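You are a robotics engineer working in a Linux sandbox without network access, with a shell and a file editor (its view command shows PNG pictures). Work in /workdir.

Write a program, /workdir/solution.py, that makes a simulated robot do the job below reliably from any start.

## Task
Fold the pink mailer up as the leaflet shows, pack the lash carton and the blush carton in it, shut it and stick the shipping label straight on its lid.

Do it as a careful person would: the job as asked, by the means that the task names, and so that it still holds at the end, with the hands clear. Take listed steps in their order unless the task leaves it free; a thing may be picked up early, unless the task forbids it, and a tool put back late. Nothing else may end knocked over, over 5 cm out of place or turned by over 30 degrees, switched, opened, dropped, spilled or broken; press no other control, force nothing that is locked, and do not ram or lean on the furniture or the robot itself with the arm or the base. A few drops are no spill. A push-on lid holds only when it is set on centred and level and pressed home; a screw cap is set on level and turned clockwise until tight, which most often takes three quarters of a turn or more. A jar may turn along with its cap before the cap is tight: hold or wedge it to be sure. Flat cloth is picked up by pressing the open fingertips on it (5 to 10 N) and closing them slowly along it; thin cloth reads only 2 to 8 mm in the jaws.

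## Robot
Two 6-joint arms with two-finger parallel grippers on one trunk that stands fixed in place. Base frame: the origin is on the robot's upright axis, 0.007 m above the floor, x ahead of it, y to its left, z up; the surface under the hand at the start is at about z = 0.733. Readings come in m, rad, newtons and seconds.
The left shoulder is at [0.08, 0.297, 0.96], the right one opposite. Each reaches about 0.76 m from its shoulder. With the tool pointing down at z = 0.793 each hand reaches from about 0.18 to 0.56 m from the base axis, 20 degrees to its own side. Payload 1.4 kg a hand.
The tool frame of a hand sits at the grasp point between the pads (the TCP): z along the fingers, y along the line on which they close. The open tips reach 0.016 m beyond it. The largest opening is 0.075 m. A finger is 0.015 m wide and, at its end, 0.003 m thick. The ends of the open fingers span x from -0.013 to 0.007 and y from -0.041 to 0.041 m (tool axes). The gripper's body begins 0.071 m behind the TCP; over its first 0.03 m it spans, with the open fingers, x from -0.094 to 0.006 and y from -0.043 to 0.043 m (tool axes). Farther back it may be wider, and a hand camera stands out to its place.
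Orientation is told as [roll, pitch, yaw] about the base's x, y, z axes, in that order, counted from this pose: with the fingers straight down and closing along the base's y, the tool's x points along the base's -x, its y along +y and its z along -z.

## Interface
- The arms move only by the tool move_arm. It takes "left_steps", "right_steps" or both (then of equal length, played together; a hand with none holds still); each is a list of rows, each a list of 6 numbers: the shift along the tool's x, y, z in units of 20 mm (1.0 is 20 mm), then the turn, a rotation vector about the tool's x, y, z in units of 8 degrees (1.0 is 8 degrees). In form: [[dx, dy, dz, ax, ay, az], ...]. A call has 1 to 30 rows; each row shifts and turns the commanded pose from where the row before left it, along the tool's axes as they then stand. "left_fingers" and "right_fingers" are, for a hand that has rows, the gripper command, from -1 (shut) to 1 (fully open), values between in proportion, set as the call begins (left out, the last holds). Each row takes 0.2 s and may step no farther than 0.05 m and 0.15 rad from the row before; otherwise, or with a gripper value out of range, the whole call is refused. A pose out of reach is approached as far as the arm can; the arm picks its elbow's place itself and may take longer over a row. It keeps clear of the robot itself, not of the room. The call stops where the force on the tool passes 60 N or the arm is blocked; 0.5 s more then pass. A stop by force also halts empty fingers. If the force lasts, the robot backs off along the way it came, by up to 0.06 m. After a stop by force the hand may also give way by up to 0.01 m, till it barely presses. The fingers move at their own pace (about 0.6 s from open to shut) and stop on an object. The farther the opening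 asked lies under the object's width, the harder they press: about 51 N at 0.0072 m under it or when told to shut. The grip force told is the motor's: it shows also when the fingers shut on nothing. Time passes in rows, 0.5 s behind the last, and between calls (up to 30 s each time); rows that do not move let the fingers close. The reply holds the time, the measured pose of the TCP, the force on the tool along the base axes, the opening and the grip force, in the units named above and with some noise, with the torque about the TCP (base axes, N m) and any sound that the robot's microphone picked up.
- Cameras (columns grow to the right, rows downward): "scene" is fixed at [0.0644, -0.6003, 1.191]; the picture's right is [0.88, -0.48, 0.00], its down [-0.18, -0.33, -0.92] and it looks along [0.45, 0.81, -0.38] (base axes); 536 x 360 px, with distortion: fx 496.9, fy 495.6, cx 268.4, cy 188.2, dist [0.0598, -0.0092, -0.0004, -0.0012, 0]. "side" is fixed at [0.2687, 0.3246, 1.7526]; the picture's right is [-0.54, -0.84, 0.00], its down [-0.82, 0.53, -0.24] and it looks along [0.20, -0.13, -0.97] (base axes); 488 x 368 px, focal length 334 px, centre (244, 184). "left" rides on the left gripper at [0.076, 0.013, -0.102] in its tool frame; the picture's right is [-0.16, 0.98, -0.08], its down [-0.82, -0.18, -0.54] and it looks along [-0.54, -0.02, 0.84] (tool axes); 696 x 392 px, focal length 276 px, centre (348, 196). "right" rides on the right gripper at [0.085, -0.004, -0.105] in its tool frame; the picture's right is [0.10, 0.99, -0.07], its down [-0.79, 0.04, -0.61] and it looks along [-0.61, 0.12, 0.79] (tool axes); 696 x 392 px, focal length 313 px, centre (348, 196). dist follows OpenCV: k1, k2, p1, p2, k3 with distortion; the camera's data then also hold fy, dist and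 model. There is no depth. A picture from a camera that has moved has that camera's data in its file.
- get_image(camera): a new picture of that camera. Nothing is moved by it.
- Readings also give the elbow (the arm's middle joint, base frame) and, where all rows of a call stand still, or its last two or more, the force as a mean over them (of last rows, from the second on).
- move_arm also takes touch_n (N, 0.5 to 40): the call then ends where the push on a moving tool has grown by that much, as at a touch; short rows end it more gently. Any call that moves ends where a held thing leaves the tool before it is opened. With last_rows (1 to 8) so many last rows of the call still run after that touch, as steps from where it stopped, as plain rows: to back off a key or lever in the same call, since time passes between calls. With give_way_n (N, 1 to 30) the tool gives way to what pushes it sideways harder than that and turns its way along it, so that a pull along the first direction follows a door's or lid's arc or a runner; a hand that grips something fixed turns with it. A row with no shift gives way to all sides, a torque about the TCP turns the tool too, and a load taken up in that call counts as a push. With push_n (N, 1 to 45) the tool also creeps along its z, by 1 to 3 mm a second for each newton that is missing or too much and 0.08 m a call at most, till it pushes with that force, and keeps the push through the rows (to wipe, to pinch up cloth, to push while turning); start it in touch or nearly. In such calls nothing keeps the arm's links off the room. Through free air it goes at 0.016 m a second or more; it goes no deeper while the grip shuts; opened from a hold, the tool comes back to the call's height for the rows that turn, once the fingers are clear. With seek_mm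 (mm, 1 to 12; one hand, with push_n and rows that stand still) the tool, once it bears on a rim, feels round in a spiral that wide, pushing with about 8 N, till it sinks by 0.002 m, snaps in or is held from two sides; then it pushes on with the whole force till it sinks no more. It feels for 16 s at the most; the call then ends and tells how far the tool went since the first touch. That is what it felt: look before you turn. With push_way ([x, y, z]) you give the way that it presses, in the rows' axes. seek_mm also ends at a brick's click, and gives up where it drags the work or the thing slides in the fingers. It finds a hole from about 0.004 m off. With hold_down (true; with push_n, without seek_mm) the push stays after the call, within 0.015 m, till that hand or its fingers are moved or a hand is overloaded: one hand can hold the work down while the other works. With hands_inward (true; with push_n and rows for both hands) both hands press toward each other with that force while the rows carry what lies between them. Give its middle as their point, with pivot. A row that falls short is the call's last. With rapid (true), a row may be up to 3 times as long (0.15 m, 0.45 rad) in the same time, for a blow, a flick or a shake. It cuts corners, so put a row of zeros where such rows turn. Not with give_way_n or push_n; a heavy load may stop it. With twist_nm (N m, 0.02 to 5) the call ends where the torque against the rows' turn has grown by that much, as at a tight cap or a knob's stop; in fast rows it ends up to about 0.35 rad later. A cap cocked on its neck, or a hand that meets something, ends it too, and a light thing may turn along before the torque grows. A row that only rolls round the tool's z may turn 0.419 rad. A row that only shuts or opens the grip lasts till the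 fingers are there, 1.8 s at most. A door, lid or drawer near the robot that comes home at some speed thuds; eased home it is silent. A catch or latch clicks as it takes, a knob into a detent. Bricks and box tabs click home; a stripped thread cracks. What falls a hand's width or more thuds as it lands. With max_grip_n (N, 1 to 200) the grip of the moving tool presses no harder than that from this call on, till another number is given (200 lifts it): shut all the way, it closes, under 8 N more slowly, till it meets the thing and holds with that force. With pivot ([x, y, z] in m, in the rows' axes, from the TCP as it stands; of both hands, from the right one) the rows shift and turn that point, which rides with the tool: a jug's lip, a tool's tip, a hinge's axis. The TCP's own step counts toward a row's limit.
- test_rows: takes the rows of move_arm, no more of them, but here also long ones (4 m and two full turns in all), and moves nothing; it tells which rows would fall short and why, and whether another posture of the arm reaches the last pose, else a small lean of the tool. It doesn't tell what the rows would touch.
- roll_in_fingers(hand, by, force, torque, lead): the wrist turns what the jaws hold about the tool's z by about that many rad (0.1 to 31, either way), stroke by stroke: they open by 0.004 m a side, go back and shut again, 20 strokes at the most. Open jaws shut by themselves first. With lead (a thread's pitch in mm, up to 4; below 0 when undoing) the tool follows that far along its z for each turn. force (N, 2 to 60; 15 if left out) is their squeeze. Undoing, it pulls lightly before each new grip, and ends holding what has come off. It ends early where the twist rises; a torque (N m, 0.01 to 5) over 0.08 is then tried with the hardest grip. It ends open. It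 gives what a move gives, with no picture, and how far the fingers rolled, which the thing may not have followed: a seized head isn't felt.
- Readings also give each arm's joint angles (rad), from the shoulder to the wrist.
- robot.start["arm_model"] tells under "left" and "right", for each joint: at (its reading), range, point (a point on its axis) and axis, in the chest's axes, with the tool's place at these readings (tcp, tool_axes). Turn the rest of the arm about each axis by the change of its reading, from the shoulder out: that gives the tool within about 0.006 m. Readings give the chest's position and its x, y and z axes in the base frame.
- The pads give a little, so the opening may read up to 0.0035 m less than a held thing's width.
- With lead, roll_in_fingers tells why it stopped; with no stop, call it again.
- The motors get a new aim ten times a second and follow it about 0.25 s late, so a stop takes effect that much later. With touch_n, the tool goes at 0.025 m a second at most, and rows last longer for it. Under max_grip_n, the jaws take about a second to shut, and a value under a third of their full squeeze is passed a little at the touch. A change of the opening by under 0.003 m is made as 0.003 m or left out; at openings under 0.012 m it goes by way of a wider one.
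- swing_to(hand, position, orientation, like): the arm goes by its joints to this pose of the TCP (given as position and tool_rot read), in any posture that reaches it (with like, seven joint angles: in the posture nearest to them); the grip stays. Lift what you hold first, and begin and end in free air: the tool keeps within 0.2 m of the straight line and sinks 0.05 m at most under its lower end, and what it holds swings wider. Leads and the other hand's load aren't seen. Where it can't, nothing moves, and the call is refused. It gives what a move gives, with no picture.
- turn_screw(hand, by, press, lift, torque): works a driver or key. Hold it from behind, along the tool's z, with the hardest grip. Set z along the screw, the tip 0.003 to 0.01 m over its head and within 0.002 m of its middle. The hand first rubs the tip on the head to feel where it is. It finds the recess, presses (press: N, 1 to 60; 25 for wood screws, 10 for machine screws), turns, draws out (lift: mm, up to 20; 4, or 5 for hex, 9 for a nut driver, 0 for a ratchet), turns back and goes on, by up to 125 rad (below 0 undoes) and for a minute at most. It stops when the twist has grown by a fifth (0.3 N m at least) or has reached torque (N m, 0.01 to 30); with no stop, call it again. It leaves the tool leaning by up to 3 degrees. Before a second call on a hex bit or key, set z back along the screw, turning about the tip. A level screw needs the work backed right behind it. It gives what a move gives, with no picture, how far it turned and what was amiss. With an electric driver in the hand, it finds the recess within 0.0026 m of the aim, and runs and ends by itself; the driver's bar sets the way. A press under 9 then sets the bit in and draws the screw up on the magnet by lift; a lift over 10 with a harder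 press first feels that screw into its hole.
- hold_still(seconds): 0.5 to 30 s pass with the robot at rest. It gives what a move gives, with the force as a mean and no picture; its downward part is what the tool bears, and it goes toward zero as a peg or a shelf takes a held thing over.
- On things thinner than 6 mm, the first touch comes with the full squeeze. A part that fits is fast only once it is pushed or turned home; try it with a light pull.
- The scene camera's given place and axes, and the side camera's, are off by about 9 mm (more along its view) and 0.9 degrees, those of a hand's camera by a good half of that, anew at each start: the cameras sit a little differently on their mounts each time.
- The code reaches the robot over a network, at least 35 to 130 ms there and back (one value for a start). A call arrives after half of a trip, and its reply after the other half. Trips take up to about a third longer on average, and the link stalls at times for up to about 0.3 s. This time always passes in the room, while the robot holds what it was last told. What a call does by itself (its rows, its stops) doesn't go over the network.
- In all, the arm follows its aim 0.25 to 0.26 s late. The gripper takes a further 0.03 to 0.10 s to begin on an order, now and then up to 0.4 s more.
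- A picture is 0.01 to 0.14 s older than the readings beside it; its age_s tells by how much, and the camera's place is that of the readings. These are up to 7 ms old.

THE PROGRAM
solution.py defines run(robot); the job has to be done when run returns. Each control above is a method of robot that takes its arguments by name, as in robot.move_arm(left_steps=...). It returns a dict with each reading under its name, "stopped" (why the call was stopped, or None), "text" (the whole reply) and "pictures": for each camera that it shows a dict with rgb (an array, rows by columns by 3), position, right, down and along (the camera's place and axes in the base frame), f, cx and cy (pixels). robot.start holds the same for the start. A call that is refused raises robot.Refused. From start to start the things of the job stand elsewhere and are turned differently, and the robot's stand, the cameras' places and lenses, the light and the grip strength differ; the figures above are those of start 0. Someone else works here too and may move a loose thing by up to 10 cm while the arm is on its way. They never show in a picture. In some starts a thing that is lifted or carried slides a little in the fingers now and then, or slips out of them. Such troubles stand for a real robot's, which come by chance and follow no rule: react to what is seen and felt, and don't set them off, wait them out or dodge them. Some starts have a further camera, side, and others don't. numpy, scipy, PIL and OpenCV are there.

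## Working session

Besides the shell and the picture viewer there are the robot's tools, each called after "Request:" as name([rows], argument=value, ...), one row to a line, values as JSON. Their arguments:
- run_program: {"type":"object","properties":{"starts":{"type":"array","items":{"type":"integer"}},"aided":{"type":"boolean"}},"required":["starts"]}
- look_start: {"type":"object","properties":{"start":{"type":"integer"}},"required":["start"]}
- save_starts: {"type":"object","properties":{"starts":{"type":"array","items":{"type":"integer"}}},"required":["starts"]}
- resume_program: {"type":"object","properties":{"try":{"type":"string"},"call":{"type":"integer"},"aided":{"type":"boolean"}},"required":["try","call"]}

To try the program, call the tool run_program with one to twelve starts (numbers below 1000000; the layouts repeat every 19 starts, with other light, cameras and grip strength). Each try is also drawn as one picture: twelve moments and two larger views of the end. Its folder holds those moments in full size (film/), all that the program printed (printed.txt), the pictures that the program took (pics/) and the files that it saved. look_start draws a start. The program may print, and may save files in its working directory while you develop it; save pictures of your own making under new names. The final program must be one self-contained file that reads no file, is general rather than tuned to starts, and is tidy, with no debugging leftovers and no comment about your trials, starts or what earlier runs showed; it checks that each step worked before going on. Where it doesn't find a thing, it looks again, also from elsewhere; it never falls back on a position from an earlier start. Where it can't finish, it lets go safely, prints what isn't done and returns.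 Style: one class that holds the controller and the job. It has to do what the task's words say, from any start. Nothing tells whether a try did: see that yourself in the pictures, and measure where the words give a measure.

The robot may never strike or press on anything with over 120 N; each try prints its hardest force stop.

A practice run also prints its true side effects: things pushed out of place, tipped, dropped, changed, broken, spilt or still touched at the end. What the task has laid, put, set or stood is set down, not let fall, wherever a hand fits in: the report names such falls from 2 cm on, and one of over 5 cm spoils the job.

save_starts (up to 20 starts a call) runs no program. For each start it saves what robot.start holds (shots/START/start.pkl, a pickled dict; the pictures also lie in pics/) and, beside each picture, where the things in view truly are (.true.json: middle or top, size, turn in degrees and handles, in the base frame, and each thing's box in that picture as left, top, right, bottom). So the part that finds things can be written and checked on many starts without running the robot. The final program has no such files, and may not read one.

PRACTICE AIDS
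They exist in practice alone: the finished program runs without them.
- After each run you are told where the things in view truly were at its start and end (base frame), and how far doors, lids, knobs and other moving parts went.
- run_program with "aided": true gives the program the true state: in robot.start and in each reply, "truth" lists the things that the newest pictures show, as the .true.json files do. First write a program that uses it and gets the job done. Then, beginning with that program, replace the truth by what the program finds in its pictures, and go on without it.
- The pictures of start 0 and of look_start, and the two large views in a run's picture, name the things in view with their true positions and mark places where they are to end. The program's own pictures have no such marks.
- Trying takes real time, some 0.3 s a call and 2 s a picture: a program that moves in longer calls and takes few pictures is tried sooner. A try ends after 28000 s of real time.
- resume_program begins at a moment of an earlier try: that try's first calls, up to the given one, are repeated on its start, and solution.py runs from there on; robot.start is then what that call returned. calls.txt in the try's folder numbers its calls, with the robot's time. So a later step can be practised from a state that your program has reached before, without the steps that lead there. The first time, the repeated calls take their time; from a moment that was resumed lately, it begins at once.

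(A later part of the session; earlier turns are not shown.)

Request:
run_program(starts=[1027,1028,1029,1030,1031,1032,1033,1034,1035,1036,1037,1038])

```text
start 1027: the program ran to its end; ended at 858 s after 594 calls; force stops 1, the hardest at 60 N; side effects: none; picture: runs/137_start1027/film.png
truly, at the start (base frame, m): pink mailer middle [0.48, -0.071, 0.751], turned 98.0 degrees; lash carton middle [0.362, 0.16, 0.759], turned -79.0 degrees; pink mailer inside top [0.476, -0.072, 0.753], turned 98.0 degrees; blush carton middle [0.524, 0.339, 0.758], turned 86.0 degrees; shipping label middle [0.455, -0.429, 0.825], turned -96.0 degrees; pink mailer lid middle [0.307, -0.094, 0.751], turned to -0.0 degrees (shut 90.0, open 0.0); pink mailer left lid wing middle [0.321, -0.204, 0.751], turned to 0.0 degrees (shut 90.0, open 0.0); pink mailer tuck flap middle [0.225, -0.105, 0.751], turned to -0.0 degrees (shut 90.0, open 0.0); pink mailer back wall middle [0.393, -0.083, 0.751], turned to -0.0 degrees (shut 90.0, open 0.0); pink mailer right back ear middle [0.378, 0.036, 0.751], turned to 0.0 degrees (shut 90.0, open 0.0); pink mailer right lid wing middle [0.292, 0.015, 0.751], turned to 0.0 degrees (shut 90.0, open 0.0); pink mailer left back ear middle [0.41, -0.202, 0.751], turned to 0.0 degrees (shut 90.0, open 0.0); pink mailer right inner wall middle [0.453, 0.126, 0.751], turned to 0.0 degrees (shut 90.0, open 0.0); pink mailer right wall top middle [0.458, 0.092, 0.751], turned to 0.0 degrees (shut 90.0, open 0.0); pink mailer right outer wall middle [0.463, 0.058, 0.751], turned to -0.0 degrees (shut 90.0, open 0.0); pink mailer left outer wall middle [0.497, -0.2, 0.751], turned to -0.0 degrees (shut 90.0, open 0.0)
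truly, at the end (base frame, m): shipping label middle [0.454, 0.02, 0.813], turned -97.0 degrees; pink mailer left wall top middle [0.469, 0.111, 0.814], turned to 86.3 degrees (shut 90.0, open 0.0); pink mailer right wall top middle [0.444, -0.077, 0.814], turned to 89.7 degrees (shut 90.0, open 0.0); pink mailer left inner wall middle [0.468, 0.108, 0.784], turned to 93.1 degrees (shut 90.0, open 0.0); pink mailer right outer wall middle [0.444, -0.081, 0.783], turned to 89.6 degrees (shut 90.0, open 0.0); pink mailer right inner wall middle [0.444, -0.074, 0.783], turned to 89.7 degrees (shut 90.0, open 0.0); pink mailer lid middle [0.457, 0.017, 0.812], turned to 91.3 degrees (shut 90.0, open 0.0); pink mailer front wall middle [0.4, 0.024, 0.782], turned to 89.3 degrees (shut 90.0, open 0.0); pink mailer tuck flap middle [0.403, 0.024, 0.781], turned to 88.3 degrees (shut 90.0, open 0.0); pink mailer back wall middle [0.512, 0.01, 0.783], turned to 91.1 degrees (shut 90.0, open 0.0); label feeder middle [0.495, -0.433, 0.787], turned -96.0 degrees
truly, parts that move: pink mailer lid turns from 90 (shut) to 0 (open) degrees: -0 at the start, -67.3 to 91.4 on the way, 91.3 at the end; pink mailer left lid wing turns from 90 (shut) to 0 (open) degrees: 0 at the start, 0 to 164.5 on the way, 89.1 at the end; pink mailer tuck flap turns from 90 (shut) to 0 (open) degrees: -0 at the start, -0 to 123.1 on the way, 88.3 at the end; pink mailer back wall turns from 90 (shut) to 0 (open) degrees: -0 at the start, -0.1 to 162.4 on the way, 91.1 at the end; pink mailer right back ear turns from 90 (shut) to 0 (open) degrees: 0 at the start, -44.4 to 166.9 on the way, 89.5 at the end; pink mailer right lid wing turns from 90 (shut) to 0 (open) degrees: 0 at the start, 0 to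 161.1 on the way, 89.1 at the end; pink mailer left back ear turns from 90 (shut) to 0 (open) degrees: 0 at the start, -78.5 to 172 on the way, 89.5 at the end; pink mailer right inner wall turns from 90 (shut) to 0 (open) degrees: 0 at the start, 0 to 107.7 on the way, 89.7 at the end
Trouble while shutting the lid: stopped in row 4 (left hand): the force on the tool passed its limit at 60 N (the readings are from after the stop); the commanded pose is now the measured one.
The mailer is folded, packed, shut and labelled.

start 1028: the program ran to its end; ended at 820 s after 580 calls; force stops 0; side effects: none; picture: runs/137_start1028/film.png
truly, at the start (base frame, m): pink mailer middle [0.403, 0.031, 0.736], turned -145.0 degrees; lash carton middle [0.534, 0.415, 0.743], turned 149.0 degrees; pink mailer inside top [0.405, 0.028, 0.737], turned -145.0 degrees; blush carton middle [0.425, 0.345, 0.744], turned 123.0 degrees; shipping label middle [0.435, -0.27, 0.81], turned -135.0 degrees; pink mailer right wall top middle [0.268, -0.064, 0.736], turned to 0.0 degrees (shut 90.0, open 0.0); pink mailer right outer wall middle [0.296, -0.044, 0.736], turned to -0.0 degrees (shut 90.0, open 0.0); pink mailer right inner wall middle [0.24, -0.084, 0.736], turned to 0.0 degrees (shut 90.0, open 0.0); pink mailer right front ear middle [0.255, 0.033, 0.736], turned to -0.0 degrees (shut 90.0, open 0.0); pink mailer right back ear middle [0.355, -0.109, 0.736], turned to 0.0 degrees (shut 90.0, open 0.0); pink mailer front wall middle [0.352, 0.103, 0.736], turned to 0.0 degrees (shut 90.0, open 0.0); pink mailer back wall middle [0.454, -0.041, 0.736], turned to -0.0 degrees (shut 90.0, open 0.0); pink mailer right lid wing middle [0.413,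 -0.176, 0.736], turned to 0.0 degrees (shut 90.0, open 0.0); pink mailer left front ear middle [0.451, 0.171, 0.736], turned to -0.0 degrees (shut 90.0, open 0.0); pink mailer lid middle [0.503, -0.112, 0.736], turned to -0.0 degrees (shut 90.0, open 0.0); pink mailer left outer wall middle [0.509, 0.106, 0.736], turned to -0.0 degrees (shut 90.0, open 0.0)
truly, at the end (base frame, m): shipping label middle [0.42, 0.03, 0.798], turned -88.0 degrees; pink mailer left wall top middle [0.419, 0.125, 0.799], turned to 87.4 degrees (shut 90.0, open 0.0); pink mailer left outer wall middle [0.419, 0.128, 0.768], turned to 89.6 degrees (shut 90.0, open 0.0); pink mailer left lid wing middle [0.42, 0.115, 0.773], turned to 92.2 degrees (shut 90.0, open 0.0); pink mailer left inner wall middle [0.419, 0.121, 0.768], turned to 91.9 degrees (shut 90.0, open 0.0); pink mailer right wall top middle [0.422, -0.066, 0.799], turned to 86.9 degrees (shut 90.0, open 0.0); pink mailer right outer wall middle [0.423, -0.069, 0.768], turned to 89.6 degrees (shut 90.0, open 0.0); label feeder middle [0.463, -0.298, 0.772], turned -135.0 degrees; pink mailer right inner wall middle [0.422, -0.062, 0.768], turned to 92.5 degrees (shut 90.0, open 0.0); pink mailer lid middle [0.421, 0.029, 0.797], turned to 91.5 degrees (shut 90.0, open 0.0); pink mailer tuck flap middle [0.367, 0.028, 0.766], turned to 88.1 degrees (shut 90.0, open 0.0); pink mailer front wall middle [0.364, 0.028, 0.767], turned to 89.3 degrees (shut 90.0, open 0.0); pink mailer back wall middle [0.477, 0.03, 0.768], turned to 90.9 degrees (shut 90.0, open 0.0)
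truly, parts that move: pink mailer right wall top turns from 90 (shut) to 0 (open) degrees: 0 at the start, 0 to 98.2 on the way, 86.9 at the end; pink mailer right outer wall turns from 90 (shut) to 0 (open) degrees: -0 at the start, -1.5 to 90.4 on the way, 89.6 at the end; pink mailer right inner wall turns from 90 (shut) to 0 (open) degrees: 0 at the start, 0 to 108.3 on the way, 92.5 at the end; pink mailer right front ear turns from 90 (shut) to 0 (open) degrees: -0 at the start, -0.5 to 166.2 on the way, 89.5 at the end; pink mailer right back ear turns from 90 (shut) to 0 (open) degrees: 0 at the start, -44.7 to 166.8 on the way, 89.5 at the end; pink mailer front wall turns from 90 (shut) to 0 (open) degrees: 0 at the start, 0 to 124.4 on the way, 89.3 at the end; pink mailer back wall turns from 90 (shut) to 0 (open) degrees: -0 at the start, -0 to 162.5 on the way, 90.9 at the end; pink mailer right lid wing turns from 90 (shut) to 0 (open) degrees: 0 at the start, 0 to 164.7 on the way, 91 at the end
The mailer is folded, packed, shut and labelled.

start 1029: the program ran to its end; ended at 825 s after 595 calls; force stops 0; side effects: none; picture: runs/137_start1029/film.png
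truly, at the start (base frame, m): pink mailer middle [0.447, 0.092, 0.732], turned -61.0 degrees; lash carton middle [0.367, 0.349, 0.739], turned -21.0 degrees; pink mailer inside top [0.45, 0.093, 0.733], turned -61.0 degrees; blush carton middle [0.655, 0.348, 0.739], turned 36.0 degrees; shipping label middle [0.482, -0.341, 0.805], turned -98.0 degrees; pink mailer left inner wall middle [0.352, 0.266, 0.732], turned to 0.0 degrees (shut 90.0, open 0.0); pink mailer left wall top middle [0.368, 0.236, 0.732], turned to 0.0 degrees (shut 90.0, open 0.0); pink mailer left outer wall middle [0.385, 0.206, 0.732], turned to -0.0 degrees (shut 90.0, open 0.0); pink mailer left front ear middle [0.313, 0.155, 0.732], turned to -0.0 degrees (shut 90.0, open 0.0); pink mailer front wall middle [0.37, 0.05, 0.732], turned to 0.0 degrees (shut 90.0, open 0.0); pink mailer right front ear middle [0.428, -0.055, 0.732], turned to -0.0 degrees (shut 90.0, open 0.0); pink mailer left back ear middle [0.466, 0.238, 0.732], turned to 0.0 degrees (shut 90.0, open 0.0); pink mailer right outer wall middle [0.509, -0.023, 0.732], turned to -0.0 degrees (shut 90.0, open 0.0); pink mailer left lid wing middle [0.548, 0.272, 0.732], turned to 0.0 degrees (shut 90.0, open 0.0); pink mailer back wall middle [0.524, 0.134, 0.732], turned to -0.0 degrees (shut 90.0, open 0.0); pink mailer right wall top middle [0.526, -0.053, 0.732], turned to 0.0 degrees (shut 90.0, open 0.0)
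truly, at the end (base frame, m): shipping label middle [0.43, 0.034, 0.794], turned -89.0 degrees; pink mailer left wall top middle [0.43, 0.13, 0.795], turned to 86.4 degrees (shut 90.0, open 0.0); pink mailer left inner wall middle [0.43, 0.126, 0.764], turned to 92.9 degrees (shut 90.0, open 0.0); pink mailer right wall top middle [0.435, -0.061, 0.795], turned to 85.5 degrees (shut 90.0, open 0.0); pink mailer right outer wall middle [0.435, -0.064, 0.763], turned to 89.6 degrees (shut 90.0, open 0.0); pink mailer right inner wall middle [0.435, -0.057, 0.764], turned to 93.8 degrees (shut 90.0, open 0.0); pink mailer lid middle [0.433, 0.035, 0.792], turned to 91.4 degrees (shut 90.0, open 0.0); pink mailer tuck flap middle [0.379, 0.033, 0.762], turned to 88.2 degrees (shut 90.0, open 0.0); pink mailer front wall middle [0.376, 0.033, 0.763], turned to 89.3 degrees (shut 90.0, open 0.0); pink mailer back wall middle [0.488, 0.036, 0.763], turned to 91.0 degrees (shut 90.0, open 0.0); label feeder middle [0.522, -0.346, 0.768], turned -98.0 degrees
truly, parts that move: pink mailer left inner wall turns from 90 (shut) to 0 (open) degrees: 0 at the start, 0 to 109.7 on the way, 92.9 at the end; pink mailer left wall top turns from 90 (shut) to 0 (open) degrees: 0 at the start, 0 to 98.1 on the way, 86.4 at the end; pink mailer left outer wall turns from 90 (shut) to 0 (open) degrees: -0 at the start, -11.8 to 90.4 on the way, 89.6 at the end; pink mailer left front ear turns from 90 (shut) to 0 (open) degrees: -0 at the start, -0 to 157.8 on the way, 89.5 at the end; pink mailer front wall turns from 90 (shut) to 0 (open) degrees: 0 at the start, 0 to 123 on the way, 89.3 at the end; pink mailer right front ear turns from 90 (shut) to 0 (open) degrees: -0 at the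 start, -1.4 to 167.4 on the way, 89.5 at the end; pink mailer left back ear turns from 90 (shut) to 0 (open) degrees: 0 at the start, -78.6 to 170.2 on the way, 89.5 at the end; pink mailer right outer wall turns from 90 (shut) to 0 (open) degrees: -0 at the start, -3.8 to 90.4 on the way, 89.6 at the end
The mailer is folded, packed, shut and labelled.

start 1030: the program ran to its end; ended at 822 s after 534 calls; force stops 0; side effects: none; picture: runs/137_start1030/film.png
truly, at the start (base frame, m): pink mailer middle [0.383, 0.061, 0.742], turned -61.0 degrees; lash carton middle [0.612, 0.334, 0.749], turned -119.0 degrees; pink mailer inside top [0.386, 0.063, 0.744], turned -61.0 degrees; blush carton middle [0.444, 0.355, 0.75], turned -107.0 degrees; shipping label middle [0.52, -0.219, 0.816], turned -123.0 degrees; pink mailer right front ear middle [0.365, -0.086, 0.742], turned to -0.0 degrees (shut 90.0, open 0.0); pink mailer front wall middle [0.306, 0.019, 0.742], turned to 0.0 degrees (shut 90.0, open 0.0); pink mailer right outer wall middle [0.446, -0.053, 0.742], turned to -0.0 degrees (shut 90.0, open 0.0); pink mailer left inner wall middle [0.286, 0.235, 0.742], turned to 0.0 degrees (shut 90.0, open 0.0); pink mailer right wall top middle [0.463, -0.083, 0.742], turned to 0.0 degrees (shut 90.0, open 0.0); pink mailer left wall top middle [0.303, 0.205, 0.742], turned to 0.0 degrees (shut 90.0, open 0.0); pink mailer left outer wall middle [0.32, 0.175, 0.742], turned to -0.0 degrees (shut 90.0, open 0.0); pink mailer right inner wall middle [0.479, -0.113, 0.742], turned to 0.0 degrees (shut 90.0, open 0.0); pink mailer left back ear middle [0.4, 0.208, 0.742], turned to 0.0 degrees (shut 90.0, open 0.0); pink mailer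 left front ear middle [0.249, 0.124, 0.742], turned to -0.0 degrees (shut 90.0, open 0.0); pink mailer right back ear middle [0.517, -0.002, 0.742], turned to 0.0 degrees (shut 90.0, open 0.0)
truly, at the end (base frame, m): shipping label middle [0.448, 0.068, 0.805], turned -88.0 degrees; pink mailer left wall top middle [0.447, 0.163, 0.806], turned to 86.4 degrees (shut 90.0, open 0.0); pink mailer left inner wall middle [0.447, 0.159, 0.775], turned to 93.0 degrees (shut 90.0, open 0.0); pink mailer right wall top middle [0.452, -0.028, 0.806], turned to 87.0 degrees (shut 90.0, open 0.0); pink mailer right outer wall middle [0.452, -0.031, 0.774], turned to 89.6 degrees (shut 90.0, open 0.0); pink mailer right lid wing middle [0.453, -0.02, 0.78], turned to 89.1 degrees (shut 90.0, open 0.0); pink mailer right inner wall middle [0.452, -0.024, 0.775], turned to 92.3 degrees (shut 90.0, open 0.0); pink mailer lid middle [0.45, 0.068, 0.803], turned to 91.3 degrees (shut 90.0, open 0.0); label feeder middle [0.554, -0.241, 0.778], turned -123.0 degrees; pink mailer tuck flap middle [0.396, 0.066, 0.773], turned to 88.3 degrees (shut 90.0, open 0.0); pink mailer front wall middle [0.393, 0.066, 0.774], turned to 89.4 degrees (shut 90.0, open 0.0); pink mailer back wall middle [0.505, 0.069, 0.774], turned to 91.0 degrees (shut 90.0, open 0.0); mailer leaflet middle [0.796, 0.146, 0.874], turned -88.0 degrees; wax strip box middle [0.806, 0.46, 0.816], turned -48.0 degrees
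truly, parts that move: pink mailer right front ear turns from 90 (shut) to 0 (open) degrees: -0 at the start, -0 to 166.4 on the way, 89.5 at the end; pink mailer front wall turns from 90 (shut) to 0 (open) degrees: 0 at the start, 0 to 123.4 on the way, 89.4 at the end; pink mailer right outer wall turns from 90 (shut) to 0 (open) degrees: -0 at the start, -2.6 to 90.4 on the way, 89.6 at the end; pink mailer left inner wall turns from 90 (shut) to 0 (open) degrees: 0 at the start, 0 to 105 on the way, 93 at the end; pink mailer right wall top turns from 90 (shut) to 0 (open) degrees: 0 at the start, 0 to 98 on the way, 87 at the end; pink mailer left wall top turns from 90 (shut) to 0 (open) degrees: 0 at the start, 0 to 98.9 on the way, 86.4 at the end; pink mailer left outer wall turns from 90 (shut) to 0 (open) degrees: -0 at the start, -7.2 to 90.4 on the way, 89.6 at the end; pink mailer right inner wall turns from 90 (shut) to 0 (open) degrees: 0 at the start, -0.1 to 106 on the way, 92.3 at the end
The mailer is folded, packed, shut and labelled.

start 1031: the program ran to its end; ended at 938 s after 646 calls; force stops 0; side effects: none; picture: runs/137_start1031/film.png
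truly, at the start (base frame, m): pink mailer middle [0.424, 0.062, 0.737], turned 134.0 degrees; lash carton middle [0.475, 0.383, 0.744], turned 7.0 degrees; pink mailer inside top [0.421, 0.06, 0.738], turned 134.0 degrees; blush carton middle [0.636, 0.342, 0.745], turned -109.0 degrees; shipping label middle [0.467, -0.302, 0.81], turned -67.0 degrees; pink mailer lid middle [0.299, -0.06, 0.737], turned to -0.0 degrees (shut 90.0, open 0.0); pink mailer right lid wing middle [0.222, 0.019, 0.737], turned to 0.0 degrees (shut 90.0, open 0.0); pink mailer back wall middle [0.361, 0.001, 0.737], turned to -0.0 degrees (shut 90.0, open 0.0); pink mailer tuck flap middle [0.24, -0.118, 0.737], turned to -0.0 degrees (shut 90.0, open 0.0); pink mailer right back ear middle [0.278, 0.087, 0.737], turned to 0.0 degrees (shut 90.0, open 0.0); pink mailer left lid wing middle [0.376, -0.139, 0.737], turned to 0.0 degrees (shut 90.0, open 0.0); pink mailer left back ear middle [0.446, -0.084, 0.737], turned to 0.0 degrees (shut 90.0, open 0.0); pink mailer right outer wall middle [0.333, 0.155, 0.737], turned to -0.0 degrees (shut 90.0, open 0.0); pink mailer right wall top middle [0.308, 0.18, 0.737], turned to -0.0 degrees (shut 90.0, open 0.0); pink mailer right inner wall middle [0.284, 0.204, 0.737], turned to 0.0 degrees (shut 90.0, open 0.0); pink mailer left outer wall middle [0.515, -0.03, 0.737], turned to -0.0 degrees (shut 90.0, open 0.0)
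truly, at the end (base frame, m): shipping label middle [0.435, 0.018, 0.799], turned -89.0 degrees; pink mailer left wall top middle [0.436, 0.115, 0.8], turned to 86.6 degrees (shut 90.0, open 0.0); pink mailer right wall top middle [0.432, -0.075, 0.8], turned to 86.3 degrees (shut 90.0, open 0.0); pink mailer left outer wall middle [0.436, 0.118, 0.769], turned to 89.6 degrees (shut 90.0, open 0.0); pink mailer left inner wall middle [0.436, 0.111, 0.769], turned to 92.8 degrees (shut 90.0, open 0.0); pink mailer left lid wing middle [0.436, 0.105, 0.774], turned to 95.4 degrees (shut 90.0, open 0.0); pink mailer right outer wall middle [0.432, -0.079, 0.769], turned to 89.6 degrees (shut 90.0, open 0.0); pink mailer right inner wall middle [0.432, -0.072, 0.769], turned to 93.0 degrees (shut 90.0, open 0.0); label feeder middle [0.504, -0.286, 0.773], turned -67.0 degrees; pink mailer lid middle [0.434, 0.02, 0.797], turned to 91.4 degrees (shut 90.0, open 0.0); pink mailer tuck flap middle [0.38, 0.021, 0.767], turned to 88.2 degrees (shut 90.0, open 0.0); pink mailer front wall middle [0.377, 0.021, 0.768], turned to 89.3 degrees (shut 90.0, open 0.0); pink mailer back wall middle [0.49, 0.019, 0.768], turned to 91.1 degrees (shut 90.0, open 0.0); mailer leaflet middle [0.796, 0.034, 0.868], turned -91.0 degrees
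truly, parts that move: pink mailer lid turns from 90 (shut) to 0 (open) degrees: -0 at the start, -68.7 to 91.5 on the way, 91.4 at the end; pink mailer right lid wing turns from 90 (shut) to 0 (open) degrees: 0 at the start, 0 to 161.5 on the way, 89.1 at the end; pink mailer back wall turns from 90 (shut) to 0 (open) degrees: -0 at the start, -0 to 162 on the way, 91.1 at the end; pink mailer tuck flap turns from 90 (shut) to 0 (open) degrees: -0 at the start, -0 to 123.5 on the way, 88.2 at the end; pink mailer right back ear turns from 90 (shut) to 0 (open) degrees: 0 at the start, -43.5 to 165.1 on the way, 89.5 at the end; pink mailer left lid wing turns from 90 (shut) to 0 (open) degrees: 0 at the start, 0 to 172 on the way, 95.4 at the end; pink mailer left back ear turns from 90 (shut) to 0 (open) degrees: 0 at the start, -77.2 to 172 on the way, 89.5 at the end; pink mailer right outer wall turns from 90 (shut) to 0 (open) degrees: -0 at the start, -1.4 to 90.4 on the way, 89.6 at the end
The mailer is folded, packed, shut and labelled.

start 1032: the program ran to its end; ended at 964 s after 698 calls; force stops 0; side effects: none; picture: runs/137_start1032/film.png
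truly, at the start (base frame, m): pink mailer middle [0.543, -0.074, 0.745], turned 85.0 degrees; lash carton middle [0.442, 0.169, 0.751], turned 150.0 degrees; pink mailer inside top [0.539, -0.074, 0.746], turned 85.0 degrees; blush carton middle [0.713, 0.104, 0.752], turned -174.0 degrees; shipping label middle [0.279, -0.461, 0.818], turned -108.0 degrees; pink mailer left lid wing middle [0.359, -0.17, 0.745], turned to 0.0 degrees (shut 90.0, open 0.0); pink mailer tuck flap middle [0.286, -0.053, 0.745], turned to -0.0 degrees (shut 90.0, open 0.0); pink mailer lid middle [0.369, -0.06, 0.745], turned to -0.0 degrees (shut 90.0, open 0.0); pink mailer left back ear middle [0.446, -0.187, 0.745], turned to 0.0 degrees (shut 90.0, open 0.0); pink mailer back wall middle [0.455, -0.067, 0.745], turned to -0.0 degrees (shut 90.0, open 0.0); pink mailer right lid wing middle [0.378, 0.05, 0.745], turned to 0.0 degrees (shut 90.0, open 0.0); pink mailer left outer wall middle [0.532, -0.204, 0.745], turned to -0.0 degrees (shut 90.0, open 0.0); pink mailer right back ear middle [0.467, 0.052, 0.745], turned to 0.0 degrees (shut 90.0, open 0.0); pink mailer left wall top middle [0.529, -0.239, 0.745], turned to 0.0 degrees (shut 90.0, open 0.0); pink mailer left inner wall middle [0.526, -0.273, 0.745], turned to 0.0 degrees (shut 90.0, open 0.0); label feeder middle [0.317, -0.473, 0.781], turned -108.0 degrees
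truly, at the end (base frame, m): shipping label middle [0.445, 0.033, 0.807], turned -69.0 degrees; pink mailer left wall top middle [0.417, 0.121, 0.808], turned to 86.0 degrees (shut 90.0, open 0.0); pink mailer left outer wall middle [0.416, 0.124, 0.776], turned to 89.6 degrees (shut 90.0, open 0.0); pink mailer left inner wall middle [0.418, 0.117, 0.777], turned to 93.3 degrees (shut 90.0, open 0.0); pink mailer right wall top middle [0.479, -0.059, 0.808], turned to 85.7 degrees (shut 90.0, open 0.0); pink mailer right outer wall middle [0.48, -0.062, 0.776], turned to 89.6 degrees (shut 90.0, open 0.0); pink mailer right lid wing middle [0.477, -0.051, 0.782], turned to 89.5 degrees (shut 90.0, open 0.0); pink mailer right inner wall middle [0.478, -0.056, 0.777], turned to 93.6 degrees (shut 90.0, open 0.0); pink mailer lid middle [0.448, 0.031, 0.805], turned to 91.4 degrees (shut 90.0, open 0.0); pink mailer front wall middle [0.394, 0.012, 0.776], turned to 89.4 degrees (shut 90.0, open 0.0); pink mailer tuck flap middle [0.397, 0.013, 0.775], turned to 88.2 degrees (shut 90.0, open 0.0); pink mailer back wall middle [0.501, 0.049, 0.776], turned to 91.0 degrees (shut 90.0, open 0.0); label feeder middle [0.317, -0.474, 0.781], turned -107.0 degrees
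truly, parts that move: pink mailer left lid wing turns from 90 (shut) to 0 (open) degrees: 0 at the start, -5.4 to 165.3 on the way, 89.1 at the end; pink mailer tuck flap turns from 90 (shut) to 0 (open) degrees: -0 at the start, -0 to 122.4 on the way, 88.2 at the end; pink mailer lid turns from 90 (shut) to 0 (open) degrees: -0 at the start, -68.6 to 91.5 on the way, 91.4 at the end; pink mailer left back ear turns from 90 (shut) to 0 (open) degrees: 0 at the start, -78.7 to 172 on the way, 89.5 at the end; pink mailer back wall turns from 90 (shut) to 0 (open) degrees: -0 at the start, -0.1 to 162.4 on the way, 91 at the end; pink mailer right lid wing turns from 90 (shut) to 0 (open) degrees: 0 at the start, 0 to 166.8 on the way, 89.5 at the end; pink mailer left outer wall turns from 90 (shut) to 0 (open) degrees: -0 at the start, -11.8 to 90.4 on the way, 89.6 at the end; pink mailer right back ear turns from 90 (shut) to 0 (open) degrees: 0 at the start, -45 to 169.7 on the way, 89.5 at the end
Trouble while laying the blank out: the flat mailer could not be slid into place.
The mailer is folded, packed, shut and labelled.

start 1033: the program ran to its end; ended at 778 s after 550 calls; force stops 0; side effects: none; picture: runs/137_start1033/film.png
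truly, at the start (base frame, m): pink mailer middle [0.438, 0.067, 0.744], turned -120.0 degrees; lash carton middle [0.371, 0.334, 0.751], turned 91.0 degrees; pink mailer inside top [0.442, 0.065, 0.745], turned -120.0 degrees; blush carton middle [0.466, 0.375, 0.751], turned -131.0 degrees; shipping label middle [0.464, -0.27, 0.817], turned -65.0 degrees; pink mailer left front ear middle [0.423, 0.214, 0.744], turned to -0.0 degrees (shut 90.0, open 0.0); pink mailer front wall middle [0.362, 0.111, 0.744], turned to 0.0 degrees (shut 90.0, open 0.0); pink mailer left outer wall middle [0.503, 0.18, 0.744], turned to -0.0 degrees (shut 90.0, open 0.0); pink mailer left wall top middle [0.521, 0.21, 0.744], turned to 0.0 degrees (shut 90.0, open 0.0); pink mailer left inner wall middle [0.538, 0.24, 0.744], turned to 0.0 degrees (shut 90.0, open 0.0); pink mailer right front ear middle [0.303, 0.007, 0.744], turned to -0.0 degrees (shut 90.0, open 0.0); pink mailer left back ear middle [0.573, 0.128, 0.744], turned to 0.0 degrees (shut 90.0, open 0.0); pink mailer back wall middle [0.515, 0.023, 0.744], turned to -0.0 degrees (shut 90.0, open 0.0); label feeder middle [0.501, -0.253, 0.78], turned -65.0 degrees; pink mailer right outer wall middle [0.373, -0.045, 0.744], turned to -0.0 degrees (shut 90.0, open 0.0); pink mailer right wall top middle [0.356, -0.076, 0.744], turned to 0.0 degrees (shut 90.0, open 0.0)
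truly, at the end (base frame, m): shipping label middle [0.444, 0.046, 0.806], turned -87.0 degrees; pink mailer left wall top middle [0.44, 0.141, 0.807], turned to 87.1 degrees (shut 90.0, open 0.0); pink mailer left outer wall middle [0.44, 0.144, 0.775], turned to 89.6 degrees (shut 90.0, open 0.0); pink mailer left inner wall middle [0.44, 0.137, 0.776], turned to 92.3 degrees (shut 90.0, open 0.0); pink mailer right wall top middle [0.447, -0.049, 0.807], turned to 89.3 degrees (shut 90.0, open 0.0); label feeder middle [0.501, -0.253, 0.78], turned -65.0 degrees; pink mailer right outer wall middle [0.447, -0.053, 0.775], turned to 89.6 degrees (shut 90.0, open 0.0); pink mailer right inner wall middle [0.447, -0.045, 0.776], turned to 90.1 degrees (shut 90.0, open 0.0); pink mailer right lid wing middle [0.448, -0.041, 0.781], turned to 90.0 degrees (shut 90.0, open 0.0); pink mailer lid middle [0.444, 0.046, 0.804], turned to 91.3 degrees (shut 90.0, open 0.0); pink mailer tuck flap middle [0.39, 0.044, 0.774], turned to 88.2 degrees (shut 90.0, open 0.0); pink mailer front wall middle [0.387, 0.044, 0.775], turned to 89.3 degrees (shut 90.0, open 0.0); pink mailer back wall middle [0.499, 0.048, 0.775], turned to 91.1 degrees (shut 90.0, open 0.0)
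truly, parts that move: pink mailer left front ear turns from 90 (shut) to 0 (open) degrees: -0 at the start, -0 to 156.5 on the way, 89.5 at the end; pink mailer front wall turns from 90 (shut) to 0 (open) degrees: 0 at the start, 0 to 124 on the way, 89.3 at the end; pink mailer left outer wall turns from 90 (shut) to 0 (open) degrees: -0 at the start, -7.1 to 90.4 on the way, 89.6 at the end; pink mailer left wall top turns from 90 (shut) to 0 (open) degrees: 0 at the start, 0 to 99 on the way, 87.1 at the end; pink mailer left inner wall turns from 90 (shut) to 0 (open) degrees: 0 at the start, 0 to 106.4 on the way, 92.3 at the end; pink mailer right front ear turns from 90 (shut) to 0 (open) degrees: -0 at the start, -0.1 to 168.1 on the way, 89.5 at the end; pink mailer left back ear turns from 90 (shut) to 0 (open) degrees: 0 at the start, -78 to 169.7 on the way, 89.5 at the end; pink mailer back wall turns from 90 (shut) to 0 (open) degrees: -0 at the start, -0 to 162.3 on the way, 91.1 at the end
The mailer is folded, packed, shut and labelled.

start 1034: the program ran to its end; ended at 871 s after 592 calls; force stops 0; side effects: none; picture: runs/137_start1034/film.png
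truly, at the start (base frame, m): pink mailer middle [0.439, 0.029, 0.739], turned -67.0 degrees; lash carton middle [0.352, 0.321, 0.745], turned -5.0 degrees; pink mailer inside top [0.443, 0.03, 0.74], turned -67.0 degrees; blush carton middle [0.463, 0.28, 0.747], turned 39.0 degrees; shipping label middle [0.562, -0.421, 0.812], turned -58.0 degrees; pink mailer right front ear middle [0.407, -0.115, 0.739], turned to -0.0 degrees (shut 90.0, open 0.0); pink mailer front wall middle [0.359, -0.006, 0.739], turned to 0.0 degrees (shut 90.0, open 0.0); pink mailer left front ear middle [0.312, 0.105, 0.739], turned to -0.0 degrees (shut 90.0, open 0.0); pink mailer left inner wall middle [0.361, 0.212, 0.739], turned to 0.0 degrees (shut 90.0, open 0.0); pink mailer left wall top middle [0.374, 0.181, 0.739], turned to 0.0 degrees (shut 90.0, open 0.0); pink mailer left outer wall middle [0.388, 0.148, 0.739], turned to -0.0 degrees (shut 90.0, open 0.0); pink mailer right outer wall middle [0.49, -0.091, 0.739], turned to -0.0 degrees (shut 90.0, open 0.0); pink mailer right wall top middle [0.504, -0.123, 0.739], turned to 0.0 degrees (shut 90.0, open 0.0); pink mailer right inner wall middle [0.517, -0.154, 0.739], turned to 0.0 degrees (shut 90.0, open 0.0); pink mailer left back ear middle [0.472, 0.173, 0.739], turned to 0.0 degrees (shut 90.0, open 0.0); pink mailer right back ear middle [0.566, -0.047, 0.739], turned to 0.0 degrees (shut 90.0, open 0.0)
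truly, at the end (base frame, m): shipping label middle [0.426, 0.024, 0.801], turned -88.0 degrees; pink mailer left wall top middle [0.424, 0.119, 0.802], turned to 85.7 degrees (shut 90.0, open 0.0); pink mailer left inner wall middle [0.424, 0.115, 0.771], turned to 93.6 degrees (shut 90.0, open 0.0); pink mailer right wall top middle [0.432, -0.071, 0.802], turned to 86.9 degrees (shut 90.0, open 0.0); pink mailer right outer wall middle [0.432, -0.074, 0.77], turned to 89.6 degrees (shut 90.0, open 0.0); pink mailer right inner wall middle [0.432, -0.067, 0.771], turned to 92.5 degrees (shut 90.0, open 0.0); pink mailer lid middle [0.429, 0.024, 0.799], turned to 91.4 degrees (shut 90.0, open 0.0); pink mailer front wall middle [0.371, 0.021, 0.77], turned to 89.4 degrees (shut 90.0, open 0.0); pink mailer tuck flap middle [0.374, 0.022, 0.769], turned to 88.1 degrees (shut 90.0, open 0.0); pink mailer back wall middle [0.484, 0.026, 0.77], turned to 91.0 degrees (shut 90.0, open 0.0); label feeder middle [0.596, -0.399, 0.775], turned -58.0 degrees
truly, parts that move: pink mailer right front ear turns from 90 (shut) to 0 (open) degrees: -0 at the start, -0 to 165 on the way, 89.5 at the end; pink mailer front wall turns from 90 (shut) to 0 (open) degrees: 0 at the start, 0 to 125.4 on the way, 89.4 at the end; pink mailer left front ear turns from 90 (shut) to 0 (open) degrees: -0 at the start, -0 to 158.6 on the way, 89.5 at the end; pink mailer left inner wall turns from 90 (shut) to 0 (open) degrees: 0 at the start, 0 to 109.2 on the way, 93.6 at the end; pink mailer left wall top turns from 90 (shut) to 0 (open) degrees: 0 at the start, 0 to 98.5 on the way, 85.7 at the end; pink mailer left outer wall turns from 90 (shut) to 0 (open) degrees: -0 at the start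, -7.6 to 90.4 on the way, 89.6 at the end; pink mailer right outer wall turns from 90 (shut) to 0 (open) degrees: -0 at the start, -1.9 to 90.4 on the way, 89.6 at the end; pink mailer right wall top turns from 90 (shut) to 0 (open) degrees: 0 at the start, 0 to 98.4 on the way, 86.9 at the end
The mailer is folded, packed, shut and labelled.

start 1035: the program ran to its end; ended at 846 s after 594 calls; force stops 0; side effects: none; picture: runs/137_start1035/film.png
truly, at the start (base frame, m): pink mailer middle [0.439, 0.037, 0.74], turned -90.0 degrees; lash carton middle [0.579, 0.375, 0.748], turned 176.0 degrees; pink mailer inside top [0.443, 0.037, 0.742], turned -90.0 degrees; blush carton middle [0.627, 0.262, 0.748], turned -131.0 degrees; shipping label middle [0.562, -0.211, 0.814], turned -124.0 degrees; pink mailer right front ear middle [0.353, -0.083, 0.74], turned to -0.0 degrees (shut 90.0, open 0.0); pink mailer right outer wall middle [0.44, -0.093, 0.74], turned to -0.0 degrees (shut 90.0, open 0.0); pink mailer right wall top middle [0.44, -0.128, 0.74], turned to 0.0 degrees (shut 90.0, open 0.0); pink mailer right inner wall middle [0.44, -0.162, 0.74], turned to 0.0 degrees (shut 90.0, open 0.0); pink mailer front wall middle [0.352, 0.037, 0.74], turned to 0.0 degrees (shut 90.0, open 0.0); pink mailer right back ear middle [0.526, -0.083, 0.74], turned to 0.0 degrees (shut 90.0, open 0.0); pink mailer back wall middle [0.528, 0.037, 0.74], turned to -0.0 degrees (shut 90.0, open 0.0); pink mailer left front ear middle [0.353, 0.157, 0.74], turned to -0.0 degrees (shut 90.0, open 0.0); label feeder middle [0.596, -0.233, 0.776], turned -124.0 degrees; pink mailer left outer wall middle [0.439, 0.167, 0.74], turned to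 -0.0 degrees (shut 90.0, open 0.0); pink mailer right lid wing middle [0.614, -0.073, 0.74], turned to 0.0 degrees (shut 90.0, open 0.0)
truly, at the end (base frame, m): pink mailer middle [0.386, 0.121, 0.74], turned -106.0 degrees; shipping label middle [0.562, -0.211, 0.814], turned -124.0 degrees; pink mailer right wall top middle [0.359, 0.029, 0.804], turned to 86.3 degrees (shut 90.0, open 0.0); pink mailer left wall top middle [0.412, 0.212, 0.804], turned to 86.9 degrees (shut 90.0, open 0.0); pink mailer right lid wing middle [0.359, 0.037, 0.788], turned to 88.8 degrees (shut 90.0, open 0.0); pink mailer right outer wall middle [0.358, 0.026, 0.772], turned to 89.6 degrees (shut 90.0, open 0.0); pink mailer right inner wall middle [0.36, 0.033, 0.773], turned to 93.0 degrees (shut 90.0, open 0.0); pink mailer left lid wing middle [0.407, 0.205, 0.788], turned to 88.8 degrees (shut 90.0, open 0.0); pink mailer left outer wall middle [0.413, 0.215, 0.772], turned to 89.6 degrees (shut 90.0, open 0.0); pink mailer left inner wall middle [0.411, 0.208, 0.773], turned to 92.4 degrees (shut 90.0, open 0.0); pink mailer lid middle [0.386, 0.12, 0.811], turned to 80.6 degrees (shut 90.0, open 0.0); pink mailer back wall middle [0.439, 0.105, 0.772], turned to 91.1 degrees (shut 90.0, open 0.0); pink mailer tuck flap middle [0.334, 0.135, 0.791], turned to 97.6 degrees (shut 90.0, open 0.0); pink mailer front wall middle [0.331, 0.136, 0.772], turned to 89.2 degrees (shut 90.0, open 0.0); label feeder middle [0.596, -0.233, 0.776], turned -124.0 degrees
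truly, parts that move: pink mailer right front ear turns from 90 (shut) to 0 (open) degrees: -0 at the start, -0 to 166.1 on the way, 89.5 at the end; pink mailer right outer wall turns from 90 (shut) to 0 (open) degrees: -0 at the start, -2.9 to 90.4 on the way, 89.6 at the end; pink mailer right wall top turns from 90 (shut) to 0 (open) degrees: 0 at the start, 0 to 98 on the way, 86.3 at the end; pink mailer right inner wall turns from 90 (shut) to 0 (open) degrees: 0 at the start, 0 to 105.3 on the way, 93 at the end; pink mailer front wall turns from 90 (shut) to 0 (open) degrees: 0 at the start, 0 to 125.6 on the way, 89.2 at the end; pink mailer right back ear turns from 90 (shut) to 0 (open) degrees: 0 at the start, -43.4 to 172 on the way, 89.5 at the end; pink mailer back wall turns from 90 (shut) to 0 (open) degrees: -0 at the start, -0 to 162.1 on the way, 91.1 at the end; pink mailer left front ear turns from 90 (shut) to 0 (open) degrees: -0 at the start, -0 to 161.7 on the way, 89.5 at the end
Trouble while shutting the lid: the tuck flap did not stay in.
Trouble while shutting the lid: the lid did not go down.
Trouble while shutting the lid: the lid did not go down.
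Trouble while shutting the lid: the lid did not go down.
Not done: shutting the lid, sticking the label on.

start 1036: the program ran to its end; ended at 842 s after 633 calls; force stops 0; side effects: none; picture: runs/137_start1036/film.png
truly, at the start (base frame, m): pink mailer middle [0.301, 0.164, 0.749], turned -108.0 degrees; lash carton middle [0.575, 0.371, 0.756], turned 18.0 degrees; pink mailer inside top [0.305, 0.163, 0.751], turned -108.0 degrees; blush carton middle [0.356, 0.461, 0.757], turned -146.0 degrees; shipping label middle [0.512, -0.244, 0.823], turned -78.0 degrees; pink mailer right inner wall middle [0.239, -0.025, 0.749], turned to 0.0 degrees (shut 90.0, open 0.0); pink mailer right wall top middle [0.25, 0.007, 0.749], turned to 0.0 degrees (shut 90.0, open 0.0); pink mailer left outer wall middle [0.341, 0.288, 0.749], turned to -0.0 degrees (shut 90.0, open 0.0); pink mailer left front ear middle [0.256, 0.305, 0.749], turned to -0.0 degrees (shut 90.0, open 0.0); pink mailer right outer wall middle [0.26, 0.04, 0.749], turned to -0.0 degrees (shut 90.0, open 0.0); pink mailer left wall top middle [0.352, 0.321, 0.749], turned to 0.0 degrees (shut 90.0, open 0.0); pink mailer right back ear middle [0.346, 0.023, 0.749], turned to 0.0 degrees (shut 90.0, open 0.0); pink mailer left inner wall middle [0.363, 0.353, 0.749], turned to 0.0 degrees (shut 90.0, open 0.0); pink mailer left back ear middle [0.42, 0.251, 0.749], turned to 0.0 degrees (shut 90.0, open 0.0); pink mailer right front ear middle [0.181, 0.077, 0.749], turned to -0.0 degrees (shut 90.0, open 0.0); pink mailer front wall middle [0.217, 0.191, 0.749], turned to 0.0 degrees (shut 90.0, open 0.0)
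truly, at the end (base frame, m): pink mailer middle [0.485, 0.287, 0.749], turned -31.0 degrees; lash carton middle [0.505, 0.309, 0.759], turned -36.0 degrees; pink mailer inside top [0.487, 0.291, 0.751], turned -31.0 degrees; blush carton middle [0.444, 0.345, 0.76], turned 59.0 degrees; shipping label middle [0.512, -0.244, 0.823], turned -78.0 degrees; pink mailer left lid wing middle [0.408, 0.33, 0.828], turned to 88.7 degrees (shut 90.0, open 0.0); pink mailer left wall top middle [0.403, 0.336, 0.812], turned to 87.9 degrees (shut 90.0, open 0.0); pink mailer lid middle [0.491, 0.298, 0.846], turned to 50.9 degrees (shut 90.0, open 0.0); pink mailer left inner wall middle [0.406, 0.334, 0.782], turned to 91.4 degrees (shut 90.0, open 0.0); pink mailer left outer wall middle [0.4, 0.338, 0.781], turned to 89.6 degrees (shut 90.0, open 0.0); pink mailer tuck flap middle [0.461, 0.247, 0.903], turned to -15.2 degrees (shut 90.0, open 0.0); pink mailer back wall middle [0.513, 0.336, 0.781], turned to 90.7 degrees (shut 90.0, open 0.0); pink mailer front wall middle [0.456, 0.239, 0.781], turned to 89.4 degrees (shut 90.0, open 0.0); pink mailer right lid wing middle [0.559, 0.241, 0.828], turned to 88.1 degrees (shut 90.0, open 0.0); pink mailer right wall top middle [0.567, 0.239, 0.813], turned to 86.1 degrees (shut 90.0, open 0.0); pink mailer right inner wall middle [0.563, 0.241, 0.782], turned to 93.2 degrees (shut 90.0, open 0.0)
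truly, parts that move: pink mailer right inner wall turns from 90 (shut) to 0 (open) degrees: 0 at the start, 0 to 109.4 on the way, 93.2 at the end; pink mailer right wall top turns from 90 (shut) to 0 (open) degrees: 0 at the start, 0 to 87.2 on the way, 86.1 at the end; pink mailer left outer wall turns from 90 (shut) to 0 (open) degrees: -0 at the start, -8.3 to 90.4 on the way, 89.6 at the end; pink mailer left front ear turns from 90 (shut) to 0 (open) degrees: -0 at the start, -0 to 158.4 on the way, 89.5 at the end; pink mailer right outer wall turns from 90 (shut) to 0 (open) degrees: -0 at the start, -2.5 to 90.5 on the way, 89.6 at the end; pink mailer left wall top turns from 90 (shut) to 0 (open) degrees: 0 at the start, 0 to 99.3 on the way, 87.9 at the end; pink mailer right back ear turns from 90 (shut) to 0 (open) degrees: 0 at the start, -15.8 to 144.5 on the way, 89.5 at the end; pink mailer left inner wall turns from 90 (shut) to 0 (open) degrees: 0 at the start, 0 to 105.5 on the way, 91.4 at the end
Trouble while shutting the lid: the right hand can't reach [482. 190. 861.].
Trouble while shutting the lid: the right hand can't reach [524. 127. 883.].
Trouble while shutting the lid: the right hand can't reach [524. 126. 883.].
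Trouble while shutting the lid: the right hand can't reach [524. 126. 883.].
Not done: shutting the lid, sticking the label on.

start 1037: the program ran to its end; ended at 807 s after 537 calls; force stops 0; side effects: none; picture: runs/137_start1037/film.png
truly, at the start (base frame, m): pink mailer middle [0.342, 0.224, 0.747], turned -103.0 degrees; lash carton middle [0.593, 0.473, 0.754], turned 39.0 degrees; pink mailer inside top [0.346, 0.223, 0.749], turned -103.0 degrees; blush carton middle [0.294, 0.443, 0.754], turned 48.0 degrees; shipping label middle [0.499, -0.273, 0.821], turned -63.0 degrees; pink mailer right inner wall middle [0.299, 0.03, 0.747], turned to 0.0 degrees (shut 90.0, open 0.0); pink mailer left outer wall middle [0.37, 0.351, 0.747], turned to -0.0 degrees (shut 90.0, open 0.0); pink mailer right wall top middle [0.306, 0.063, 0.747], turned to 0.0 degrees (shut 90.0, open 0.0); pink mailer left wall top middle [0.378, 0.385, 0.747], turned to 0.0 degrees (shut 90.0, open 0.0); pink mailer left front ear middle [0.284, 0.36, 0.747], turned to -0.0 degrees (shut 90.0, open 0.0); pink mailer right outer wall middle [0.314, 0.097, 0.747], turned to -0.0 degrees (shut 90.0, open 0.0); pink mailer left inner wall middle [0.385, 0.419, 0.747], turned to 0.0 degrees (shut 90.0, open 0.0); pink mailer right front ear middle [0.231, 0.126, 0.747], turned to -0.0 degrees (shut 90.0, open 0.0); pink mailer left back ear middle [0.453, 0.323, 0.747], turned to 0.0 degrees (shut 90.0, open 0.0); pink mailer front wall middle [0.256, 0.243, 0.747], turned to 0.0 degrees (shut 90.0, open 0.0); pink mailer right back ear middle [0.401, 0.088, 0.747], turned to 0.0 degrees (shut 90.0, open 0.0)
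truly, at the end (base frame, m): shipping label middle [0.45, 0.035, 0.809], turned -86.0 degrees; pink mailer left wall top middle [0.45, 0.126, 0.81], turned to 86.9 degrees (shut 90.0, open 0.0); pink mailer left inner wall middle [0.45, 0.123, 0.78], turned to 92.5 degrees (shut 90.0, open 0.0); pink mailer right wall top middle [0.458, -0.064, 0.81], turned to 87.9 degrees (shut 90.0, open 0.0); pink mailer right outer wall middle [0.459, -0.067, 0.779], turned to 89.6 degrees (shut 90.0, open 0.0); pink mailer right inner wall middle [0.458, -0.06, 0.779], turned to 91.5 degrees (shut 90.0, open 0.0); label feeder middle [0.535, -0.254, 0.783], turned -63.0 degrees; pink mailer lid middle [0.455, 0.031, 0.808], turned to 91.5 degrees (shut 90.0, open 0.0); pink mailer tuck flap middle [0.4, 0.029, 0.777], turned to 88.1 degrees (shut 90.0, open 0.0); pink mailer front wall middle [0.397, 0.029, 0.778], turned to 89.3 degrees (shut 90.0, open 0.0); pink mailer back wall middle [0.51, 0.034, 0.779], turned to 90.9 degrees (shut 90.0, open 0.0); mailer leaflet middle [0.739, 0.062, 0.878], turned -95.0 degrees; wax strip box middle [0.806, 0.422, 0.824], turned -82.0 degrees
truly, parts that move: pink mailer right inner wall turns from 90 (shut) to 0 (open) degrees: 0 at the start, -0.1 to 107.4 on the way, 91.5 at the end; pink mailer left outer wall turns from 90 (shut) to 0 (open) degrees: -0 at the start, -12.6 to 90.4 on the way, 89.6 at the end; pink mailer right wall top turns from 90 (shut) to 0 (open) degrees: 0 at the start, 0 to 98.7 on the way, 87.9 at the end; pink mailer left wall top turns from 90 (shut) to 0 (open) degrees: 0 at the start, 0 to 98.2 on the way, 86.9 at the end; pink mailer left front ear turns from 90 (shut) to 0 (open) degrees: -0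 at the start, -0 to 160.9 on the way, 89.5 at the end; pink mailer right outer wall turns from 90 (shut) to 0 (open) degrees: -0 at the start, -0.9 to 90.4 on the way, 89.6 at the end; pink mailer left inner wall turns from 90 (shut) to 0 (open) degrees: 0 at the start, 0 to 101 on the way, 92.5 at the end; pink mailer right front ear turns from 90 (shut) to 0 (open) degrees: -0 at the start, -1.9 to 166 on the way, 89.5 at the end
The mailer is folded, packed, shut and labelled.

start 1038: the program ran to its end; ended at 833 s after 571 calls; force stops 0; side effects: none; picture: runs/137_start1038/film.png
truly, at the start (base frame, m): pink mailer middle [0.431, -0.052, 0.739], turned -104.0 degrees; lash carton middle [0.59, 0.329, 0.746], turned -130.0 degrees; pink mailer inside top [0.435, -0.053, 0.741], turned -104.0 degrees; blush carton middle [0.572, 0.235, 0.747], turned -6.0 degrees; shipping label middle [0.515, -0.459, 0.813], turned -136.0 degrees; pink mailer right front ear middle [0.318, -0.147, 0.739], turned to -0.0 degrees (shut 90.0, open 0.0); pink mailer front wall middle [0.346, -0.031, 0.739], turned to 0.0 degrees (shut 90.0, open 0.0); pink mailer right outer wall middle [0.4, -0.178, 0.739], turned to -0.0 degrees (shut 90.0, open 0.0); pink mailer right wall top middle [0.391, -0.212, 0.739], turned to 0.0 degrees (shut 90.0, open 0.0); pink mailer right inner wall middle [0.383, -0.245, 0.739], turned to 0.0 degrees (shut 90.0, open 0.0); pink mailer right back ear middle [0.486, -0.189, 0.739], turned to 0.0 degrees (shut 90.0, open 0.0); pink mailer left front ear middle [0.377, 0.085, 0.739], turned to -0.0 degrees (shut 90.0, open 0.0); pink mailer back wall middle [0.517, -0.074, 0.739], turned to -0.0 degrees (shut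 90.0, open 0.0); pink mailer left outer wall middle [0.463, 0.074, 0.739], turned to -0.0 degrees (shut 90.0, open 0.0); pink mailer left wall top middle [0.471, 0.108, 0.739], turned to 0.0 degrees (shut 90.0, open 0.0); pink mailer right lid wing middle [0.574, -0.202, 0.739], turned to 0.0 degrees (shut 90.0, open 0.0)
truly, at the end (base frame, m): shipping label middle [0.425, 0.033, 0.802], turned -89.0 degrees; pink mailer left wall top middle [0.426, 0.127, 0.802], turned to 86.1 degrees (shut 90.0, open 0.0); pink mailer right wall top middle [0.428, -0.064, 0.802], turned to 86.2 degrees (shut 90.0, open 0.0); pink mailer left outer wall middle [0.426, 0.13, 0.771], turned to 89.6 degrees (shut 90.0, open 0.0); pink mailer right outer wall middle [0.428, -0.067, 0.771], turned to 89.6 degrees (shut 90.0, open 0.0); pink mailer right inner wall middle [0.428, -0.06, 0.772], turned to 93.1 degrees (shut 90.0, open 0.0); pink mailer lid middle [0.428, 0.031, 0.8], turned to 91.3 degrees (shut 90.0, open 0.0); pink mailer tuck flap middle [0.373, 0.031, 0.769], turned to 88.3 degrees (shut 90.0, open 0.0); pink mailer front wall middle [0.37, 0.031, 0.77], turned to 89.3 degrees (shut 90.0, open 0.0); pink mailer back wall middle [0.483, 0.032, 0.771], turned to 91.1 degrees (shut 90.0, open 0.0); label feeder middle [0.544, -0.488, 0.775], turned -136.0 degrees
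truly, parts that move: pink mailer right front ear turns from 90 (shut) to 0 (open) degrees: -0 at the start, -1.6 to 166.1 on the way, 89.5 at the end; pink mailer front wall turns from 90 (shut) to 0 (open) degrees: 0 at the start, 0 to 118.9 on the way, 89.3 at the end; pink mailer right outer wall turns from 90 (shut) to 0 (open) degrees: -0 at the start, -1.3 to 90.4 on the way, 89.6 at the end; pink mailer right wall top turns from 90 (shut) to 0 (open) degrees: 0 at the start, 0 to 97.8 on the way, 86.2 at the end; pink mailer right inner wall turns from 90 (shut) to 0 (open) degrees: 0 at the start, -0.1 to 109.4 on the way, 93.1 at the end; pink mailer right back ear turns from 90 (shut) to 0 (open) degrees: 0 at the start, -45 to 166.7 on the way, 89.5 at the end; pink mailer left front ear turns from 90 (shut) to 0 (open) degrees: -0 at the start, -0 to 155.6 on the way, 89.5 at the end; pink mailer back wall turns from 90 (shut) to 0 (open) degrees: -0 at the start, -0 to 162.5 on the way, 91.1 at the end
The mailer is folded, packed, shut and labelled.
```

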